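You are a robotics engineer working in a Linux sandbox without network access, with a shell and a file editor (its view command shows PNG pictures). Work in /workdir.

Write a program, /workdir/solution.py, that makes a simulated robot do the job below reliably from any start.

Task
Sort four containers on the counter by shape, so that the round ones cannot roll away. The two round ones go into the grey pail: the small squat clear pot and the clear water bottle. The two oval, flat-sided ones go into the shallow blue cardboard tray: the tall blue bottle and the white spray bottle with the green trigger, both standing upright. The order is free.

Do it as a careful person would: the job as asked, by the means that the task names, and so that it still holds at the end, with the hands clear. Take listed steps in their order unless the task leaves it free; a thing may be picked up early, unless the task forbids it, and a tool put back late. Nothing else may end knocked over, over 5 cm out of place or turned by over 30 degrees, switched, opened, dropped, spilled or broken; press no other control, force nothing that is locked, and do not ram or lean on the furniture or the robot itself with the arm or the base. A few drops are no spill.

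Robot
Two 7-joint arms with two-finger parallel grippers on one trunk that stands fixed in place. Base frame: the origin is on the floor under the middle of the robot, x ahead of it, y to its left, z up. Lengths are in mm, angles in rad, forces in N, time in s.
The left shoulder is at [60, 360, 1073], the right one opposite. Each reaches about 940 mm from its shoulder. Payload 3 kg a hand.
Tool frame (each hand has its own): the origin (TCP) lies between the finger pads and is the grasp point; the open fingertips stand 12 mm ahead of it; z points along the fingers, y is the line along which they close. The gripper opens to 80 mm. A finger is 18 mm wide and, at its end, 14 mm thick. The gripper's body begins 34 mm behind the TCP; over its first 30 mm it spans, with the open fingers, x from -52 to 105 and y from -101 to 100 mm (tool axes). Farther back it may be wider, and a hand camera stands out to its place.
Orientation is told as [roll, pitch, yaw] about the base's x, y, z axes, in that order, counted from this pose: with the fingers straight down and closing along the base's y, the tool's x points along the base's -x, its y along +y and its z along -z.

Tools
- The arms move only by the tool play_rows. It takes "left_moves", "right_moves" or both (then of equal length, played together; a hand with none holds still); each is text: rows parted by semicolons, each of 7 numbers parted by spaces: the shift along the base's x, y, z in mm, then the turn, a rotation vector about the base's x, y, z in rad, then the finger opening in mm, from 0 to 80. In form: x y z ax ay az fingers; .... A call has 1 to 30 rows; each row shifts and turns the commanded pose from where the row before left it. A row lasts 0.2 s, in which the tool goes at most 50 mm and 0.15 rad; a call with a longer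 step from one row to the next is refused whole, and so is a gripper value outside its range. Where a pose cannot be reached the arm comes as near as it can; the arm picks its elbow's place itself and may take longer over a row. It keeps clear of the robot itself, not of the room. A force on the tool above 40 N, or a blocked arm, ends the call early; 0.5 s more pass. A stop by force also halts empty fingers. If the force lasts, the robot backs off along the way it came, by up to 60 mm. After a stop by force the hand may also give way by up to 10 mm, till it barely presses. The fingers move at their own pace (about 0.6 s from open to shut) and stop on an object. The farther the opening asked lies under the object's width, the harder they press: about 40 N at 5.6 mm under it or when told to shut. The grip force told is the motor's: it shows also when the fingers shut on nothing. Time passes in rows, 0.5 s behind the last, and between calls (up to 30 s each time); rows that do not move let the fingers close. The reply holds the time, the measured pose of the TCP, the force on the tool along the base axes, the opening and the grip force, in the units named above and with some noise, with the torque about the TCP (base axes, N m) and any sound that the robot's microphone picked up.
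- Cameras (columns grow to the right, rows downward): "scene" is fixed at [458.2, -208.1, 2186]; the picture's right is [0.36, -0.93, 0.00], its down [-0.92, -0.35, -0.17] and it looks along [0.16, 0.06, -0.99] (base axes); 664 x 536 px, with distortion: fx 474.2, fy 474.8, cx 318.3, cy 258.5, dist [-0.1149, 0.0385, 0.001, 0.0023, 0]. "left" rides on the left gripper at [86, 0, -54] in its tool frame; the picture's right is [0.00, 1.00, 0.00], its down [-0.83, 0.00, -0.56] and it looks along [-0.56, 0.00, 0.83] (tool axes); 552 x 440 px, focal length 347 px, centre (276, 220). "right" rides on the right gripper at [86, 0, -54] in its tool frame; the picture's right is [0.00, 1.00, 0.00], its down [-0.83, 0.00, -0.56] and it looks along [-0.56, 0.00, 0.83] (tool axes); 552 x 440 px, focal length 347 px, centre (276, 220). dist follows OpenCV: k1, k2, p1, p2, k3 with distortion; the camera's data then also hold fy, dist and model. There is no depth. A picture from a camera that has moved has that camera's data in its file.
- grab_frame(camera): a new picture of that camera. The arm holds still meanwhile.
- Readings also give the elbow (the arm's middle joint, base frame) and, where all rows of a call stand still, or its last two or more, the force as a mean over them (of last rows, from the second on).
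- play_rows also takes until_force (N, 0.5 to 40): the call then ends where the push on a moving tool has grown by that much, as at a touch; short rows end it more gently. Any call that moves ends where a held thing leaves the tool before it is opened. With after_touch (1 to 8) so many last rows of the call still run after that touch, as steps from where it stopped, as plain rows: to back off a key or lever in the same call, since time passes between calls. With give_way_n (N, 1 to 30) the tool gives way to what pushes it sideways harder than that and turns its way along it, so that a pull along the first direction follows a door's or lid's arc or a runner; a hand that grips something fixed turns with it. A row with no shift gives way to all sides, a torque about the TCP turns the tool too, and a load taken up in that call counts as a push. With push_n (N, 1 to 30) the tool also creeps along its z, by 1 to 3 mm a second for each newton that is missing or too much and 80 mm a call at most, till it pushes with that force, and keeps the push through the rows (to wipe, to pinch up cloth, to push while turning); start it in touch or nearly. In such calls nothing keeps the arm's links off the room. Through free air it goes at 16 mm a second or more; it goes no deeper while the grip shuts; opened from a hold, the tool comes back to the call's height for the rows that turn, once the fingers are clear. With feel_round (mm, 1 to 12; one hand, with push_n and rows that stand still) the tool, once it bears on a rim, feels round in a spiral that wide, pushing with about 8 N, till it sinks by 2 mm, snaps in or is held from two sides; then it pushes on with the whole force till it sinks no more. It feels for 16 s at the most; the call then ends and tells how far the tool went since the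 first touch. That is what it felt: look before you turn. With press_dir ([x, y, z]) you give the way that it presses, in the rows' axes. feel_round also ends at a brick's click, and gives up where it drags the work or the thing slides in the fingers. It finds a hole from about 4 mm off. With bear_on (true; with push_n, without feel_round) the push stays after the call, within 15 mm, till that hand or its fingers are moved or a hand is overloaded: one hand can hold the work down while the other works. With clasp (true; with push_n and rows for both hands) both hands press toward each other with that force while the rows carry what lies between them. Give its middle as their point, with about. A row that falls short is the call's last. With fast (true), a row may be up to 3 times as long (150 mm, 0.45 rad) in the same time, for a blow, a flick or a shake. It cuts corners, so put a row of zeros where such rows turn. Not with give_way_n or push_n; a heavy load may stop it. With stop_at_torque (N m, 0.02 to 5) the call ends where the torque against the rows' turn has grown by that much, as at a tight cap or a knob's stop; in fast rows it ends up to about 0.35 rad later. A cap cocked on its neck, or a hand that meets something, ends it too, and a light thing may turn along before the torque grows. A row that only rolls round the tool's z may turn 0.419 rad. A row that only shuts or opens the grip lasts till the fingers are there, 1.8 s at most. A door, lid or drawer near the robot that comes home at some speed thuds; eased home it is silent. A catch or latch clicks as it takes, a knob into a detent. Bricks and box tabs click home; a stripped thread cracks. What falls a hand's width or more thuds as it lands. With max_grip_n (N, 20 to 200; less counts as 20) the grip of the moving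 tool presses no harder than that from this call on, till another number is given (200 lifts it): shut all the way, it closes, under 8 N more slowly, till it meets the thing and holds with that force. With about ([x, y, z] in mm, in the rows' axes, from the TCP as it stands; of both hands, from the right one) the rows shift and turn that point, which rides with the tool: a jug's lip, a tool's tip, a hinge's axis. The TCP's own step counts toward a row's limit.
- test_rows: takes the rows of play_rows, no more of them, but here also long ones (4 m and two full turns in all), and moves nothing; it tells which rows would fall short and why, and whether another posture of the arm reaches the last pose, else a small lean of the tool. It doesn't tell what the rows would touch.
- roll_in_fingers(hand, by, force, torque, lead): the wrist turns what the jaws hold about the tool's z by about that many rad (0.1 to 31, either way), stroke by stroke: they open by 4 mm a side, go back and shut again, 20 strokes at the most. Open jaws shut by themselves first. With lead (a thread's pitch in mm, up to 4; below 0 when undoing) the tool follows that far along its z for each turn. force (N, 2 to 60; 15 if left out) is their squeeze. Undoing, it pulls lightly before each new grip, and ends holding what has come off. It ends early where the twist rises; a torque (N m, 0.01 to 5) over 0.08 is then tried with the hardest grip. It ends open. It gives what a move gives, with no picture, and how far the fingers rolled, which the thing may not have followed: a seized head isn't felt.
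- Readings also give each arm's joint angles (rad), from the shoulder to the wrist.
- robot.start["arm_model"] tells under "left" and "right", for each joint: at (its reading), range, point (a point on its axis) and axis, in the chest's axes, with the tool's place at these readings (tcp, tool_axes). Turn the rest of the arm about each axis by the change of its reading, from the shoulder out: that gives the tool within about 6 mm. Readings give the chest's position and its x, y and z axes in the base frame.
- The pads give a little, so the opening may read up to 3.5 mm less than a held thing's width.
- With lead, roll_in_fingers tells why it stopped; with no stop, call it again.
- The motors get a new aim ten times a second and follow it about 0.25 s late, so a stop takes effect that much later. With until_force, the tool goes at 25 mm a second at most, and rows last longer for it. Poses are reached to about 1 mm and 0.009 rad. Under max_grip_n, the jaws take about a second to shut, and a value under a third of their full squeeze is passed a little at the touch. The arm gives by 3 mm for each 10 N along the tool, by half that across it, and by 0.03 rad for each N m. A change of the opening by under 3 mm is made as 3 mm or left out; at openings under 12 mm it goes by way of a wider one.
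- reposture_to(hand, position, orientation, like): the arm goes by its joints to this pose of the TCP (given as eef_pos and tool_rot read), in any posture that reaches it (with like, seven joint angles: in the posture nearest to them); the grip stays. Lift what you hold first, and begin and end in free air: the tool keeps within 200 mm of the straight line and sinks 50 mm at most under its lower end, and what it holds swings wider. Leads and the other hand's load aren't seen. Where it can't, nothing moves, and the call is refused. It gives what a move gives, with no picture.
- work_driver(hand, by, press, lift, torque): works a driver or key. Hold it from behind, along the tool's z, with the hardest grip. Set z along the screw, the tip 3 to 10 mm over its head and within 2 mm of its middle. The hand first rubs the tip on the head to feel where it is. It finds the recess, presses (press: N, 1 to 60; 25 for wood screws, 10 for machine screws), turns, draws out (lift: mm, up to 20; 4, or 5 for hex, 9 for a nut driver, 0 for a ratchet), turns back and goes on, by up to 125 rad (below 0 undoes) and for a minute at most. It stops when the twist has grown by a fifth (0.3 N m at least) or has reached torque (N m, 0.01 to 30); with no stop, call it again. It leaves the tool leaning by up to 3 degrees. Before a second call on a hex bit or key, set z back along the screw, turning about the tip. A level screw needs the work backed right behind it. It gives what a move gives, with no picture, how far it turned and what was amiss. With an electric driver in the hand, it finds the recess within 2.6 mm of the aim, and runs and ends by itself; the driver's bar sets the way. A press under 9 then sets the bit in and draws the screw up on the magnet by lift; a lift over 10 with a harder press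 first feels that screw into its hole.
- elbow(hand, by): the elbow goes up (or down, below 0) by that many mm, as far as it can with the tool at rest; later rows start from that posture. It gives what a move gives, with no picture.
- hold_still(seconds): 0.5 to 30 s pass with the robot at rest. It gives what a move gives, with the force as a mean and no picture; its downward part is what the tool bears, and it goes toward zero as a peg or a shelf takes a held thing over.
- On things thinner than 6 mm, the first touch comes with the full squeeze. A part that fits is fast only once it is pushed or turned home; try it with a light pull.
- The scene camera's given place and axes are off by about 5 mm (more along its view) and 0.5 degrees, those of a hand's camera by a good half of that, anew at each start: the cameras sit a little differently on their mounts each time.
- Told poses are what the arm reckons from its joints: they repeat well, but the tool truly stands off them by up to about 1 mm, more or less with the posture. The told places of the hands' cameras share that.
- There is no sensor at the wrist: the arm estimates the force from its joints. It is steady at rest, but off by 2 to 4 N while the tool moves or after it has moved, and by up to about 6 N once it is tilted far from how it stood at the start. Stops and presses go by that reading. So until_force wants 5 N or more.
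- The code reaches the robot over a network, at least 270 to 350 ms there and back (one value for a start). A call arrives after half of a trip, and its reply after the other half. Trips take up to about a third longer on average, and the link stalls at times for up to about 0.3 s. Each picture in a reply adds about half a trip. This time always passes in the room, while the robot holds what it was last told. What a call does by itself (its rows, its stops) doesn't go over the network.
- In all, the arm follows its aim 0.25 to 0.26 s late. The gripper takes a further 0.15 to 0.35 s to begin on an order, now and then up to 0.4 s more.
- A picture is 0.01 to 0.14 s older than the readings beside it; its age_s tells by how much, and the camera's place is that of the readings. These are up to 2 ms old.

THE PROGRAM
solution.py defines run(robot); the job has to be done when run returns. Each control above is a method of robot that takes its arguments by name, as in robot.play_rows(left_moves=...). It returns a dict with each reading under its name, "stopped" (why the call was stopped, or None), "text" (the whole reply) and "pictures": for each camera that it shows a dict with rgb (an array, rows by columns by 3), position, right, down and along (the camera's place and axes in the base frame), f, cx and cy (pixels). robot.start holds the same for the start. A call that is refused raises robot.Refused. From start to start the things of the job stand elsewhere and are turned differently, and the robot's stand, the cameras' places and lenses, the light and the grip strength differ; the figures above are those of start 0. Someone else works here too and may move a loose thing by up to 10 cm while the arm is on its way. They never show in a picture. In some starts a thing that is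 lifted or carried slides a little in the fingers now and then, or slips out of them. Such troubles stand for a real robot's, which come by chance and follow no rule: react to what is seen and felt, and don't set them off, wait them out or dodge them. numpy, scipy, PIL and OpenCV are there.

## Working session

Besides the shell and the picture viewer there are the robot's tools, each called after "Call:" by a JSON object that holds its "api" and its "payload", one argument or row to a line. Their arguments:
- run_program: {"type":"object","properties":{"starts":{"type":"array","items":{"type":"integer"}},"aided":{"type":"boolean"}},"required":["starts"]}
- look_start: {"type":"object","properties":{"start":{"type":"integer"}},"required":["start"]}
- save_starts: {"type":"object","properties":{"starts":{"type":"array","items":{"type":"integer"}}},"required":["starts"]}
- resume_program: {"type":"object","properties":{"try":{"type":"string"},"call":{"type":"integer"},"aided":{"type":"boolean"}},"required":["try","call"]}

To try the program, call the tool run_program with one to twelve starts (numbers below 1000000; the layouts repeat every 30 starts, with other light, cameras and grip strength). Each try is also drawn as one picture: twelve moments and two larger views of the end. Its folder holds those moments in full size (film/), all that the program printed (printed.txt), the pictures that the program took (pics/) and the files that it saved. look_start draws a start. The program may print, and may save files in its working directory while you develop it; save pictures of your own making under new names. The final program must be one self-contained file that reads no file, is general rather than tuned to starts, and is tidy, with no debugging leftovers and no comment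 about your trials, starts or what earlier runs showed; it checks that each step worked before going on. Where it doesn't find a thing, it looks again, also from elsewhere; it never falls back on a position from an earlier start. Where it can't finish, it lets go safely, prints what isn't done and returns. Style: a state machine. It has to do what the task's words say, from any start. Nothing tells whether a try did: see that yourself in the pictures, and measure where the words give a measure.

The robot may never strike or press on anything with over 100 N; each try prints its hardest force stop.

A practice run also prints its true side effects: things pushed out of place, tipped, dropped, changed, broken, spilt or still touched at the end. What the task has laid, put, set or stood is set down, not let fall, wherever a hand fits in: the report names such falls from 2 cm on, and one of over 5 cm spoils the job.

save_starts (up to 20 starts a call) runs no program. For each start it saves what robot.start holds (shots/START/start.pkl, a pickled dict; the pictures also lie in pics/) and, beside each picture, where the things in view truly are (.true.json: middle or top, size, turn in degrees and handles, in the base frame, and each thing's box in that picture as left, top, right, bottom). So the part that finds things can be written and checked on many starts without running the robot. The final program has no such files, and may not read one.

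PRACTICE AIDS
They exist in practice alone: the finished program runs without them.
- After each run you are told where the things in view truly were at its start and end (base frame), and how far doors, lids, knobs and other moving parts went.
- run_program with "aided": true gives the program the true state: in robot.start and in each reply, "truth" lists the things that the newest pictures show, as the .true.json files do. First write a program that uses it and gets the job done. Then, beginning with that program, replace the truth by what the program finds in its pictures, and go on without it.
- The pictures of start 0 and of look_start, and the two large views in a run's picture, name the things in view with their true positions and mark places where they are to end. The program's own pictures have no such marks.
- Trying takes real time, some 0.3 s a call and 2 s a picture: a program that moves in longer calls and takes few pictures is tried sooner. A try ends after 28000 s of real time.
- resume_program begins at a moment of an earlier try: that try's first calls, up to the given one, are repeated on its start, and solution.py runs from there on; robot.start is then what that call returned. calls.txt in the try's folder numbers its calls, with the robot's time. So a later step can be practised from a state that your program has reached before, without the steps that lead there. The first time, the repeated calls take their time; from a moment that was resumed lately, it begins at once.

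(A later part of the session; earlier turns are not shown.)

```bash
cd /workdir; cat src/40_plan.py; cat dev/aided1.py
```

```text
# ---------------------------------------------------------------- planning

AMPLE_GAP, LEAST_GAP = 45.0, 5.0
AMPLE_JOINT_ROOM, LEAST_JOINT_ROOM = 0.45, 0.06
PITCHES = np.radians([0, 8, -8, 16, -16, 25, -25, 35, -35, 45, -45, 55, -55, 65, -65])
LIFT, CARRY_HEIGHT = 15.0, 40.0


def sampled(waypoints, step=30.0, turn_step=0.2):
    """Evenly spaced poses along straight legs; waypoints is (path, waypoint, pose)."""
    legs = []
    for begin, end in itertools.pairwise(np.swapaxes(waypoints, 0, 1)):
        change = end - begin
        steps = max(np.linalg.norm(change[:, :3], axis=1).max() / step,
                    np.linalg.norm(change[:, 3:], axis=1).max() / turn_step)
        legs.append(np.linspace(begin, end, int(steps) + 2, axis=1)[:, 1:])
    return np.concatenate(legs, axis=1)


def chained(*poses):
    """Waypoints (path, waypoint, pose) from single poses and arrays of poses."""
    return np.stack(np.broadcast_arrays(*map(np.atleast_2d, poses)), axis=1)


class Obstacles:
    def __init__(self, things):
        surfaces = [thing.to_base(thing.shape.surface) for thing in things]
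        self.tree = cKDTree(np.vstack(surfaces + [np.zeros((1, 3))]))

    def gap(self, middles, radii):
        """Each path's least gap to the things, for spheres given as (path, step, sphere, xyz)."""
        radii = np.broadcast_to(radii, middles.shape[2])
        gaps = np.full(len(middles), AMPLE_GAP)
        for radius in np.unique(radii):
            distance = self.tree.query(middles[:, :, radii == radius],
                                       distance_upper_bound=radius + AMPLE_GAP)[0]
            gaps = np.minimum(gaps, distance.min(axis=(1, 2)) - radius)
        return gaps


def gap_cost(gap, least=LEAST_GAP):
    return np.where(gap < least, np.inf, 150 * (1 - gap / AMPLE_GAP) ** 2)


@dataclass(frozen=True)
class Hold:
    """A thing as it was when the tool at this pose gripped it."""
    thing: Thing
    pose: np.ndarray

    def in_tool(self, points):
        return (self.thing.to_base(points) - self.pose[:3]) @ tool_axes(self.pose)

    def at(self, pose):
        """The thing when the tool is at another pose."""
        axes = tool_axes(pose) @ tool_axes(self.pose).T @ self.thing.axes
        yaw = self.thing.yaw + pose[3] - self.pose[3]
        return Thing(self.thing.name, carried(self.in_tool([(0, 0, 0)]), pose)[0], yaw, turn('z', -yaw) @ axes)

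    def poses_for(self, feet, yaws):
        """The tool poses with these yaws that bring the thing's foot to these places."""
        poses = np.c_[np.zeros((len(yaws), 3)), yaws, np.full(len(yaws), self.pose[4])]
        return shifted(poses, feet - carried(self.in_tool([(0, 0, 0)]), poses)[:, 0])


@dataclass(frozen=True)
class Option:
    """A checked move: its waypoints, what it costs and the posture in which it ends."""
    cost: float
    waypoints: np.ndarray
    joints: np.ndarray

    @property
    def end(self):
        return self.waypoints[-1]


def by_cost(options):
    return sorted(options, key=lambda option: option.cost)


class Planner:
    """Plans one arm's moves among the things that stand on the counter."""

    def __init__(self, arm, things):
        self.arm, self.things = arm, things
        self.known_obstacles = {}

    def obstacles(self, without=None, only=None):
        names = tuple(name for name in self.things if name != without and only in (None, name))
        if names not in self.known_obstacles:
            self.known_obstacles[names] = Obstacles([self.things[name] for name in names])
        return self.known_obstacles[names]

    def assess(self, joints, waypoints, costs, target=None, opening=OPEN, step=30.0):
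        """The feasible ones among paths, as options. The hand may pass close to the target."""
        course, room = self.arm.follow(joints, sampled(waypoints, step))
        keep = np.flatnonzero((room > LEAST_JOINT_ROOM) & np.isfinite(costs))
        if not len(keep):
            return []
        middles, radii = self.arm.spheres(course[keep].reshape(-1, 7), opening)
        middles = middles.reshape(len(keep), -1, len(radii), 3)
        costs = costs[keep] + 120 * (1 - np.minimum(room[keep] / AMPLE_JOINT_ROOM, 1)) ** 2
        costs += gap_cost(self.obstacles(without=target).gap(middles, radii))
        costs[(middles[..., 2] - radii).min(axis=(1, 2)) < COUNTER + 2] = np.inf
        if target in self.things:
            gap = self.obstacles(only=target).gap(middles, radii)
            costs += np.where(gap < 2.5, np.inf, 10 * np.maximum(6 - gap, 0))
        return by_cost(Option(cost, waypoints[index], course[index, -1])
                       for index, cost in zip(keep, costs) if np.isfinite(cost))

    def assess_afar(self, joints, pose, waypoints, costs, **how):
        """As assess, for short paths that begin away from the present pose."""
        course, _ = self.arm.follow(joints, sampled(chained(pose, waypoints[:, 0]), 80.0, 0.4))
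        return self.assess(course[:, -1], chained(waypoints[:, 0], *np.swapaxes(waypoints, 0, 1)), costs, **how)

    def route(self, joints, begin, end, hold=None):
        """The cheapest free path between two poses, or None. A load stays low and over the counter."""
        if hold is None:
            heights = np.array([0, 1130, 1200, 1270, 1340])
            places = np.array([end[:2], (begin[:2] + end[:2]) / 2])
        else:
            heights = COUNTER + begin[2] - hold.at(begin).foot[2] + CARRY_HEIGHT + np.array([0, 55, 150, 260])
            feet = np.array([thing.foot[:2] for thing in self.things.values()] + [begin[:2], end[:2]])
            low = np.maximum(feet.min(axis=0), np.minimum(begin[:2], end[:2]) - (300, 100))
            high = np.minimum(feet.max(axis=0), np.maximum(begin[:2], end[:2]) + (100, 100))
            places = np.vstack([end[:2], combinations(*map(np.arange, low, high + 1, (40, 50)))])
        choice = combinations(range(len(places)), heights, (0, 1))
        places, heights, via_risen = places[choice[:, 0].astype(int)], choice[:, 1], choice[:, 2]
        before, after = (np.linalg.norm(places - pose[:2], axis=1) + 1 for pose in (begin, end))
        via = begin + (end - begin) * (before / (before + after))[:, None]
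        via[:, :2], via[:, 2] = places, np.maximum(heights, min(begin[2], end[2]))
        first = shifted(np.broadcast_to(begin, via.shape), np.outer(np.maximum(via[:, 2] - begin[2], 0), UP))
        second = shifted(via, np.outer(via_risen * np.maximum(end[2] - via[:, 2], 0), UP))
        waypoints = chained(begin, *map(self.arm.drawn_in, (first, via, second)), end)
        lengths = np.linalg.norm(np.diff(waypoints[..., :3], axis=1), axis=2)
        costs = 0.25 * lengths.sum(axis=1)
        if hold is not None:
            middle_heights = (waypoints[:, 1:, 2] + waypoints[:, :-1, 2]) / 2 - heights.min()
            costs += 0.15 * (lengths * np.clip(middle_heights / 50, 0, 2)).sum(axis=1)

        best = []
        target, opening = (None, OPEN) if hold is None else (hold.thing.name, 50.0)
        order = np.argsort(costs)
        for batch in np.array_split(order, len(order) // 40 + 1):
            if best and best[0].cost < costs[batch[0]] + 15:
                break
            if hold is not None:
                load = carried(hold.in_tool(hold.thing.shape.coarse), sampled(waypoints[batch]))
                costs[batch] += gap_cost(self.obstacles(without=target).gap(load, 5.0))
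                batch = batch[costs[batch] < (best[0].cost if best else np.inf)]
            if len(batch):
                best = by_cost(best + self.without(target).assess(joints, waypoints[batch], costs[batch],
                                                                  opening=opening))
        return best[0] if best else None

    def without(self, name):
        planner = Planner(self.arm, {key: thing for key, thing in self.things.items() if key != name})
        planner.known_obstacles = self.known_obstacles
        return planner

    def grasps(self, thing):
        """Ways to take an upright thing by its top: poses, costs, and the thing's turn as the jaws shut."""
        yaws, along, skews = self.arm.yaws(thing.foot, np.radians(15)), (0,), None
        heights, pitches = {POT: (17,), WATER: (207,), BLUE: (243, 252), SPRAY: (251, 258)}[thing.name], PITCHES
        if thing.name == POT:
            pitches = PITCHES[np.abs(PITCHES) < 0.5]
        if thing.name == SPRAY:
            skews = combinations(np.pi * np.arange(-2, 3), np.radians([0, 12, -12, 24, -24, 35, -35]))
            usable = np.abs(wrapped(thing.yaw) + skews.sum(axis=1) - yaws.mean()) < np.ptp(yaws) / 2
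            yaws, along = wrapped(thing.yaw) + skews[usable].sum(axis=1), (0, 12, 24)
        x, z, yaw, pitch = combinations(along, heights, yaws, pitches).T
        skew = wrapped(yaw - thing.yaw, np.pi) * (thing.name == SPRAY)
        sideways = np.abs(np.sin(yaw - self.arm.heading(thing.foot)))
        costs = (2.5 * x + 2 * (z - z.min()) + 90 * np.abs(skew) + 25 * np.abs(pitch) * (1 + sideways)
                 + 6 * np.abs(yaw - self.arm.heading(thing.foot)))
        leans_back = np.sin(pitch) * np.cos(yaw - self.arm.heading(thing.foot)) < -0.2
        return np.c_[thing.to_base(np.c_[x, 0 * x, z]), yaw, pitch][~leans_back], costs[~leans_back]

    def approaches(self, joints, pose, name):
        """Options from a hover pose in to a grasp of the thing."""
        grasps, costs = self.grasps(self.things[name])
        back = unit(UP * 0.6 - tool_axes(grasps)[:, :, 2])
        hovers = self.arm.drawn_in(shifted(grasps, 95 * back))
        waypoints = chained(hovers, shifted(grasps, 35 * back), grasps)
        return self.assess_afar(joints, pose, waypoints, costs, target=name, step=15.0)

    def hold_after(self, name, grasp):
        """The hold once the jaws have shut, which turns the spray bottle's flat head into line."""
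        thing = self.things[name]
        if name == SPRAY:
            skew = wrapped(grasp[3] - thing.yaw, np.pi)
            thing = replace(thing, yaw=thing.yaw + skew,
                            foot=grasp[:3] + turn('z', skew) @ (thing.foot - grasp[:3]))
        return Hold(thing, grasp)

    def spots(self, name):
        """Places for a thing's foot in its container, and their costs."""
        container = self.things[CONTAINER[name]]
        mates = [thing for other, thing in self.things.items()
                 if other != name and CONTAINER.get(other) == container.name and is_inside(thing, container)]
        if container.name == TRAY:
            spots = container.to_base(combinations(np.arange(-120, 121, 20), (0,), (TRAY_FLOOR,)))
            if mates:
                apart = np.linalg.norm(spots - mates[0].foot, axis=1)
                return spots, np.where(apart < 135, np.inf, np.maximum(190 - apart, 0))
            farness = np.linalg.norm(spots - self.arm.shoulder, axis=1)
            return spots, 0.6 * np.abs(farness - farness.max() + 25)
        floor = container.foot + PAIL_FLOOR * UP
        if name == POT:
            return floor + np.outer(PAIL_HEIGHT - PAIL_FLOOR + np.arange(-48, 0, 3), UP), 2.0 * np.arange(16)
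        return np.array([mates[0].foot + 20 * UP if mates else floor]), np.zeros(1)

    def descents(self, joints, pose, hold):
        """Options from above the container down to where the held thing is let go."""
        name = hold.thing.name
        container = self.things[CONTAINER[name]]
        spots, spot_costs = self.spots(name)
        yaws = self.arm.yaws(container.foot, np.radians(15))
        index, yaw = combinations(range(len(spots)), yaws).T
        feet = spots[index.astype(int)]
        places = hold.poses_for(feet, yaw)
        above = shifted(places, np.outer(container.foot[2] + container.shape.height + 30 - feet[:, 2], UP))
        costs = spot_costs[index.astype(int)] + 15 * np.abs(yaw - pose[3])
        waypoints = chained(above, places)
        if name != POT:
            return self.without(name).assess_afar(joints, pose, waypoints, costs, step=15.0)
        return self.without(name).assess_afar(joints, pose, waypoints, costs, target=PAIL, step=15.0)

    def delivery(self, joints, pose, hold):
        """The route and the descent that bring a held thing into its container, or None."""
        for descent in self.descents(joints, pose, hold)[:4]:
            route = self.route(joints, pose, descent.waypoints[0], hold)
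            if route:
                return route, descent
        return None

    def pick(self, joints, pose, name):
        """The cheapest way to fetch a thing such that it can be delivered: (cost, route, approach)."""
        candidates, pitches = [], set()
        for approach in self.approaches(joints, pose, name):
            grasp = approach.end
            if grasp[4] in pitches or (candidates and approach.cost > min(c[0] for c in candidates) + 20):
                continue
            pitches.add(grasp[4])
            hold = self.hold_after(name, grasp)
            descents = self.descents(approach.joints, grasp, hold)
            if descents:
                candidates.append((approach.cost + descents[0].cost, approach, hold))
        for cost, approach, hold in sorted(candidates, key=lambda candidate: candidate[0]):
            route = self.route(joints, pose, approach.waypoints[0])
            if route and self.delivery(approach.joints, shifted(approach.end, LIFT * UP), hold):
                return cost, route, approach
        return None


def is_inside(thing, container):
    if container.name == PAIL:
        middle = container.to_own(thing.to_base((0, 0, thing.shape.height / 3)))
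        return np.hypot(*middle[:2]) < PAIL_FLOOR_RADIUS and middle[2] < PAIL_HEIGHT
    return bool((np.abs(container.to_own(thing.foot)[:2]) < TRAY_SIZE[:2] / 2 - 25).all())


NAMES={'spray bottle':SPRAY,'fabric softener':BLUE,'water bottle':WATER,'touch-up pot':POT,'paint pail':PAIL,'pail grey':PAIL,'painting set box':TRAY}
def things_of(items):
    out={}
    for t in items:
        n=NAMES.get(t['name'])
        if n is None: continue
        if n==TRAY and 'centre' in t: continue
        p=np.array(t.get('centre',t.get('top')),float); yaw=np.radians(t['yaw'])
        z=t['foot_top_z'][0] if 'foot_top_z' in t else COUNTER
        foot=np.array([p[0],p[1],z])
        if n==SPRAY:
            yaw=wrapped(yaw+np.pi); foot[:2]-=3*np.array([np.cos(yaw),np.sin(yaw)])
        if n==TRAY: yaw=wrapped(yaw,np.pi); foot[2]=COUNTER
        out[n]=Thing(n,foot,yaw,turn('y',np.radians(t.get('tilt',0))) if t.get('tilt',0)>5 else np.eye(3))
    return out
class Body:
    def __init__(s,robot):
        s.robot=robot; s.last=robot.start; s.arms={x:Arm(x,robot.start) for x in('left','right')}
        s.yaw={x:0. for x in s.arms}; s.opening={x:OPEN for x in s.arms}; s.things={}; s.note(robot.start,'start')
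    def note(s,o,why):
        for n,t in things_of(o.get('truth',[])).items():
            old=s.things.get(n)
            if old is not None and (np.linalg.norm(old.foot-t.foot)>3 or abs(wrapped(old.yaw-t.yaw))>0.1 or old.upright!=t.upright):
                print('   truth',why,n,np.round(old.foot),'->',np.round(t.foot),round(np.degrees(t.yaw)),'tilt',round(np.degrees(np.arccos(t.rest[2,2]))))
            s.things[n]=t
    def axes(s,h): return Rotation.from_euler('xyz',s.last[h+'_tool_rot']).as_matrix()@FINGERS_DOWN
    def joints(s,h): return np.array(s.last[h+'_joint angles'])
    def pose(s,h):
        R=s.axes(h); yaw=s.yaw[h]+wrapped(np.arctan2(-R[0,1],R[1,1])-s.yaw[h]); z=turn('z',-yaw)@R[:,2]
        return np.array([*s.last[h+'_eef_pos'],yaw,np.arctan2(z[0],-z[2])])
    def move(s,h,waypoints,step=40,why='',**kw):
        poses=sampled(np.array([[s.pose(h),*waypoints]]),step,0.11*min(1,step/30))[0]
        for i in range(0,len(poses),30):
            part=poses[i:i+30]
            P=np.vstack([s.last[h+'_eef_pos'],part[:,:3]]); R=np.concatenate([s.axes(h)[None],tool_axes(part)])
            w=Rotation.from_matrix(R[1:]@np.swapaxes(R[:-1],1,2)).as_rotvec()
            rows=np.c_[np.diff(P,axis=0),w,np.full(len(part),s.opening[h])]
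            s.last=s.robot.play_rows(**{h+'_moves':';'.join(' '.join('%.4f'%v for v in r) for r in rows)},**kw)
            s.yaw[h]=part[np.argmin(np.linalg.norm(part[:,:3]-s.last[h+'_eef_pos'],axis=1)) if s.last['stopped'] else -1,3]
            l=s.last
            print(why,h,'t',l['t'],np.round(s.pose(h),2),'err',np.round(s.pose(h)-part[-1],2),'q',l[h+'_joint angles'],'F',l[h+'_force'],'open',l[h+'_opening'],l[h+'_finger_force'],l['stopped'] or '',l.get('heard',''))
            s.note(s.last,why)
            if s.last['stopped']: return False
        return True
    def grip(s,h,o,**kw):
        s.opening[h]=o; s.last=l=s.robot.play_rows(**{h+'_moves':'0 0 0 0 0 0 %g'%o},**kw)
        print('grip',h,o,l[h+'_opening'],l[h+'_finger_force'],l['stopped'] or '',l.get('heard','')); s.note(l,'grip')
    def look(s,c): s.note(s.robot.grab_frame(camera=c),'look '+c)
def run(robot):
    b=Body(robot)
    for h,a in b.arms.items(): b.move(h,[a.home],why='home')
    b.look('left'); b.look('right'); b.look('scene')
    for name in (BLUE,SPRAY,POT,WATER):
      h='left' if CONTAINER[name]==PAIL else 'right'; arm=b.arms[h]
      for attempt in range(3):
        print('=====',name,np.round(b.things[name].foot))
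        if not b.things[name].upright or is_inside(b.things[name],b.things[CONTAINER[name]]): break
        P=Planner(arm,dict(b.things)); r=P.pick(b.joints(h),b.pose(h),name)
        if r is None: print('no plan'); break
        _,route,ap=r
        b.move(h,route.waypoints[1:],why='to hover'); b.look(h)
        if np.linalg.norm(b.things[name].foot-P.things[name].foot)>4: print('MOVED'); continue
        b.move(h,ap.waypoints[1:],15,why='approach'); b.look(h)
        if np.linalg.norm(b.things[name].foot-P.things[name].foot)>4: print('MOVED LATE'); b.move(h,ap.waypoints[::-1],15); continue
        b.grip(h,0,max_grip_n={POT:20,WATER:40}.get(name,70))
        hold=P.hold_after(name,b.pose(h))
        ok=b.move(h,[shifted(ap.end,LIFT*UP)],8,why='lift')
        P=Planner(arm,dict(b.things)); d=P.delivery(b.joints(h),b.pose(h),hold)
        if d is None: print('no delivery'); return
        rt,de=d; print('pred q',np.round(rt.joints,2))
        for w in rt.waypoints[1:]:
            if ok and np.abs(w-b.pose(h)).max()>2: ok=b.move(h,[w],20,why='carry')
        b.look(h); b.look('scene')
        if ok:
            if np.linalg.norm(b.things[CONTAINER[name]].foot-P.things[CONTAINER[name]].foot)>4:
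                print('CONTAINER MOVED'); P=Planner(arm,dict(b.things)); rt,de=P.delivery(b.joints(h),b.pose(h),hold); b.move(h,rt.waypoints[1:],20,why='carry2')
            if name==POT: b.move(h,[de.end],12,why='lower')
            else:
                b.move(h,[shifted(de.end,25*UP)],15,why='lower')
                b.move(h,[shifted(de.end,-45*UP)],3,why='touch',until_force=5)
        b.grip(h,OPEN)
        p=b.pose(h); back=unit(UP*0.6-tool_axes(p)[:,2])
        b.move(h,[shifted(p,35*back),arm.drawn_in(shifted(p,95*back))],20,why='retreat'); b.look(h)
        rt=Planner(arm,dict(b.things)).route(b.joints(h),b.pose(h),arm.home)
        if rt is None: print('no way home'); return
        b.move(h,rt.waypoints[1:],why='home'); b.look(h); b.look('scene')
```

```bash
cd /workdir; cat dev/world.py dev/plan_test.py dev/truth.py dev/mont.py dev/mp.py dev/rect.py
```

```text
from truth import truth,start
NAMES={'spray bottle':SPRAY,'fabric softener':BLUE,'water bottle':WATER,'touch-up pot':POT,'paint pail':PAIL,'pail grey':PAIL,'painting set box':TRAY}
def things_of(items):
    out={}
    for t in items:
        n=NAMES.get(t['name'])
        if n is None: continue
        p=np.array(t.get('centre',t.get('top')),float); yaw=np.radians(t['yaw'])
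        z=t['foot_top_z'][0] if 'foot_top_z' in t else COUNTER
        foot=np.array([p[0],p[1],z])
        if n==SPRAY:
            yaw=wrapped(yaw+np.pi); foot[:2]-=3*np.array([np.cos(yaw),np.sin(yaw)])
        if n==TRAY: yaw=wrapped(yaw,np.pi); foot[2]=COUNTER
        out[n]=Thing(n,foot,yaw)
    return out
PAILS={15:(586,165),18:(690,260)}
def world(i):
    w=things_of(truth(i).values())
    if PAIL not in w: w[PAIL]=Thing(PAIL,np.array([*PAILS[i],COUNTER]))
    return w
import time,sys
def home_joints(arm,s):
    p=np.array([*s[arm.side+'_eef_pos'],0,0.])
    c,r=arm.follow(np.array(s[arm.side+'_joint angles']),sampled(chained(p,arm.home)))
    return c[0,-1]
for i in [int(a) for a in sys.argv[1:]]:
    s=start(i); w=world(i); arms=[Arm(x,s) for x in ('left','right')]; q={a.side:home_joints(a,s) for a in arms}
    for name in (BLUE,SPRAY,POT,WATER):
        t=time.time(); arm=arms[0] if CONTAINER[name]==PAIL else arms[1]
        P=Planner(arm,w); r=P.pick(q[arm.side],arm.home,name)
        if r is None:
            print(i,name,'NONE',len(P.approaches(q[arm.side],arm.home,name)),'%.1fs'%(time.time()-t)); continue
        cost,route,ap=r; hold=P.hold_after(name,ap.end); rt,de=P.delivery(ap.joints,shifted(ap.end,LIFT*UP),hold)
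        g=ap.end
        print(i,name[:5],'cost %.0f ap %.0f rt %.0f carry %.0f de %.0f'%(cost,ap.cost,route.cost,rt.cost,de.cost),'grasp',np.round(w[name].to_own(g[:3])[[0,2]]),np.round(np.degrees(g[3:])),'skew',round(np.degrees(wrapped(g[3]-w[name].yaw,np.pi))) if name==SPRAY else '', 'place',np.round(de.end[:3]),round(np.degrees(de.end[3])),'via',np.round(rt.waypoints[2,:3]),'%.1fs'%(time.time()-t))
        th=hold.at(de.end)
        if name==POT: th=replace(th,foot=np.r_[th.foot[:2],919])
        w=dict(w); w[name]=th
import json, glob, pickle, numpy as np
def truth(i):
    out={}
    for c in ('scene','left','right'):
        for t in json.load(open(f'/workdir/shots/{i}/pics/000_{c}.true.json'))['things']:
            n=t['name']
            if n=='lid': n='lid%d'%t['size'][0]
            out[n]=t
    return out
def start(i): return pickle.load(open(f'/workdir/shots/{i}/start.pkl','rb'))
if __name__=='__main__':
    names=set()
    for i in range(20):
        T=truth(i); names|=set(T); s=start(i)
        line=f'{i:2d} '
        for n in ('spray bottle','fabric softener','water bottle','touch-up pot','paint pail','painting set box'):
            t=T.get(n)
            if t is None: line+=' --- |'; continue
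            p=t.get('centre',t.get('top'))
            line+=f"{p[0]:4.0f} {p[1]:4.0f} {p[2]:4.0f} y{t['yaw']:4.0f}|"
        print(line)
    print(names)
    for i in range(20):
        T=truth(i); s=start(i); c=s['pictures']['scene']
        print(i,[T[n]['size'] for n in ('spray bottle','fabric softener','water bottle','touch-up pot','paint pail') if n in T], T['paint pail']['foot_top_z'])
    for i in range(20):
        s=start(i); c=s['pictures']['scene']
        print(i,s['left_eef_pos'],s['right_eef_pos'],s['chest position'],c['position'],c['f'],c['rgb'].shape,s['pictures']['left']['f'],s['pictures']['left']['rgb'].shape, 'dist' in s['pictures']['left'])
import pickle, numpy as np, cv2, sys
def mont(ims, cols):
    h=max(i.shape[0] for i in ims); w=max(i.shape[1] for i in ims)
    rows=(len(ims)+cols-1)//cols
    out=np.zeros((rows*h,cols*w,3),np.uint8)
    for k,i in enumerate(ims):
        r,c=divmod(k,cols); out[r*h:r*h+i.shape[0],c*w:c*w+i.shape[1]]=i
    return out
if __name__=='__main__':
    cam=sys.argv[1]; ids=[int(a) for a in sys.argv[3:]]
    ims=[]
    for i in ids:
        s=pickle.load(open(f'shots/{i}/start.pkl','rb'))
        im=np.ascontiguousarray(s['pictures'][cam]['rgb'][:,:,::-1])
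        cv2.putText(im,str(i),(5,25),0,0.8,(0,255,255),2)
        ims.append(im)
    cv2.imwrite(sys.argv[2],mont(ims,3))
import sys,cv2,glob,os
from mont import mont
out=sys.argv[1]; cols=int(sys.argv[2]); sc=float(sys.argv[3]); ims=[]
for f in sys.argv[4:]:
    im=cv2.imread(f); im=cv2.resize(im,None,fx=sc,fy=sc,interpolation=cv2.INTER_AREA if sc<1 else cv2.INTER_CUBIC)
    cv2.putText(im,os.path.basename(f)[:-4],(5,16),0,0.5,(0,255,255),1); ims.append(im)
cv2.imwrite(out,mont(ims,cols))
import pickle, numpy as np, cv2, glob
from mont import mont
def proj(c,P):
    d=np.asarray(P)-c['position']; z=d@c['along']; x=d@c['right']/z; y=d@c['down']/z
    return np.stack([c['cx']+c['f']*x,c['cy']+c['f']*y],-1)
def rect(c,o,yaw,w=80,h0=-10,h1=285,s=3):
    u=np.array([np.cos(yaw),np.sin(yaw),0])
    a=np.arange(-w*s,w*s)/s; b=np.arange(h1*s,h0*s,-1)/s
    P=np.array(o)+a[None,:,None]*u+b[:,None,None]*np.array([0,0,1])
    uv=proj(c,P).astype(np.float32)-0.5
    im=cv2.remap(c['rgb'][:,:,::-1],uv[...,0],uv[...,1],cv2.INTER_CUBIC)
    ov=im.copy()
    for x in range(-w,w+1,10): cv2.line(ov,((x+w)*s,0),((x+w)*s,im.shape[0]),(0,0,255) if x%50==0 else (0,255,255),1)
    for z in range(0,h1,10):
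        cv2.line(ov,(0,(h1-z)*s),(im.shape[1],(h1-z)*s),(0,0,255) if z%50==0 else (0,255,255),1)
    im=cv2.addWeighted(im,0.7,ov,0.3,0)
    for z in range(0,h1,20): cv2.putText(im,str(z),(0,(h1-z)*s+4),0,0.45,(0,0,255),1)
    return im
def L(run,n): return pickle.load(open(glob.glob(f'/workdir/runs/{run}/shot_{n:02d}_*.pkl')[0],'rb'))
if __name__=='__main__':
    r='003_start19'; o=[627,-194,915]; y=np.radians(13)
    ims=[rect(L(r,2)['pic'],o,y),rect(L(r,4)['pic'],o,y),rect(L(r,8)['pic'],o,y+np.pi/2),rect(L(r,22)['pic'],[560,-150,974],np.radians(133-90))]
    cv2.imwrite('/workdir/view/m1.png',mont(ims,4))
    r='002_start0'
    ims=[rect(L(r,5)['pic'],[715,210,915],np.pi/2,w=100,h1=240),rect(L(r,6)['pic'],[771,-20,915],np.pi/2,h1=240),rect(L('003_start19',8)['pic'],[698,-312,915],np.radians(21+90-25))]
    cv2.imwrite('/workdir/view/m2.png',mont(ims,3))
    c=L(r,16)['pic']
    # pail from above: radii of floor, pot
    for name,px,z in (('floor',(1313-1104,1476-1320),919),('floor',(1441-1104,1476-1320),919),('rim',(1228-1104,1515-1320),1080),('rim',(1521-1104,1515-1320),1080),('rimin',(1239-1104,1515-1320),1080),('rimin',(1511-1104,1515-1320),1080)):
        d=c['along']+c['right']*(px[0]-c['cx'])/c['f']+c['down']*(px[1]-c['cy'])/c['f']
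        print(name,c['position']+d*(z-c['position'][2])/d[2])
```

```bash
cd /workdir; for s in 0 1 2 3; do echo == $s; grep -E "truth|MOVED|thud|stopp|force" runs/005_start$s/printed.txt | grep -v "truth carry\|truth lift\|truth lower\|truth touch" | cut -c1-200; done
```

```text
== 0
touch right t 28.7 [ 7.631e+02 -5.880e+02  1.216e+03  5.000e-02  2.800e-01] err [ 0.1   0.66 66.1   0.    0.  ] q [-0.283, 0.466, -0.086, 1.126, 0.155, 1.297, -0.428] F [0.2, 0.5, -9.0] open 48.6 37.2
   truth grip spray bottle [ 950. -261.  915.] -> [ 952. -270.  915.] -157 tilt 0
touch right t 65.3 [ 5.7540e+02 -6.2680e+02  1.2106e+03  3.1000e-01  7.9000e-01] err [-0.21 -0.12 45.3   0.    0.  ] q [-0.522, -0.192, -0.075, 2.115, 0.81, 0.855, -1.353] F [-0.1, -0.2, -6.6] open 23
grip left 80.0 80.1 0.1  thud
   truth grip clear pot [ 715.  210. 1035.] -> [712. 217. 919.] -177 tilt 0
touch left t 133.7 [ 7.1170e+02  2.1710e+02  1.1462e+03 -3.7000e-01  4.4000e-01] err [-0.5 -0.1 44.4 -0.  -0. ] q [0.11, 0.11, 0.098, 1.88, 0.089, 0.723, -0.222] F [-0.9, -0.1, -3.8] open 31.5 40.3 st
== 1
touch right t 30.3 [ 7.8400e+02 -5.3500e+02  1.1955e+03  1.2000e-01  2.8000e-01] err [ 0.36 -0.07 45.5   0.    0.  ] q [-0.209, 0.471, -0.073, 1.171, 0.147, 1.241, -0.424] F [2.1, -0.1, -8.9] open 49.
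touch right t 65.4 [ 5.8620e+02 -5.7380e+02  1.2021e+03  1.1000e-01  2.9000e-01] err [-0.08 -0.87 45.1  -0.    0.  ] q [-0.291, -0.136, -0.127, 1.962, 0.147, 1.07, -0.59] F [1.4, 0.1, -6.8] open 24.1 
grip left 80.0 79.9 0.1  thud
   truth grip clear pot [ 638.  347. 1033.] -> [637. 343. 919.] -69 tilt 0
touch left t 132.4 [ 6.3680e+02  3.4270e+02  1.1454e+03 -1.7000e-01  1.3000e-01] err [ 0.28 -0.05 44.7  -0.   -0.  ] q [-0.044, -0.03, 0.065, 1.946, 0.031, 1.093, -0.161] F [0.4, -1.1, -1.4] open 31.7
== 2
touch right t 30.1 [ 7.334e+02 -5.851e+02  1.195e+03 -2.400e-01  1.300e-01] err [-0.26  0.06 45.3  -0.   -0.  ] q [-0.279, 0.435, -0.066, 1.185, 0.045, 1.391, -0.103] F [-0.8, -0.6, -7.5] open 49.4 23
touch right t 64.3 [ 5.3570e+02 -6.2340e+02  1.2302e+03  2.8000e-01  7.8000e-01] err [-1.81e+00 -3.10e-01  7.28e+01 -0.00e+00 -1.00e-02] q [-0.463, -0.316, -0.162, 2.192, 0.726, 0.871, -1.279] F [1.5,
grip left 80.0 80.0 0.1  thud
   truth grip clear pot [ 571.  297. 1053.] -> [576. 295. 907.] 33 tilt 79
touch left t 132.1 [ 5.7900e+02  2.9460e+02  1.1802e+03 -5.3000e-01  2.0000e-02] err [ 2.380e+00 -7.000e-02  8.808e+01 -0.000e+00  2.000e-02] q [0.0, -0.138, 0.119, 1.951, 0.012, 1.309, -0.415] F [-2.
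   truth grip clear pot [578. 298. 910.] -> [604. 270. 912.] -43 tilt 72
   truth grip water bottle [579. 297. 982.] -> [561. 329. 958.] -142 tilt 34
   truth retreat clear pot [604. 270. 912.] -> [605. 265. 910.] -7 tilt 79
   truth retreat water bottle [561. 329. 958.] -> [559. 331. 953.] -138 tilt 32
== 3
touch right t 29.9 [ 8.5230e+02 -5.8110e+02  1.2044e+03 -1.8000e-01  6.1000e-01] err [-0.65  0.11 45.    0.   -0.  ] q [-0.264, 0.571, -0.024, 1.136, 0.093, 0.829, -0.136] F [0.0, 1.0, -9.0] open 48.8
touch right t 65.2 [ 6.3640e+02 -6.2390e+02  1.2028e+03 -1.9000e-01  4.4000e-01] err [-3.0e-02 -1.4e-01  4.5e+01  0.0e+00 -0.0e+00] q [-0.367, -0.016, -0.086, 1.888, 0.147, 0.852, -0.339] F [0.0, 1.2,
grip left 80.0 80.0 0.1  thud
   truth grip clear pot [ 764.  185. 1044.] -> [787. 193. 914.] -86 tilt 28
   truth retreat clear pot [787. 193. 914.] -> [786. 193. 919.] -89 tilt 0
touch left t 136.5 [ 7.852e+02  1.936e+02  1.146e+03 -3.800e-01  4.400e-01] err [-0.5  1.  44.4  0.   0. ] q [0.086, 0.358, 0.154, 1.539, 0.017, 0.815, -0.176] F [-0.5, -1.6, -1.6] open 31.6 21.8 stop
```

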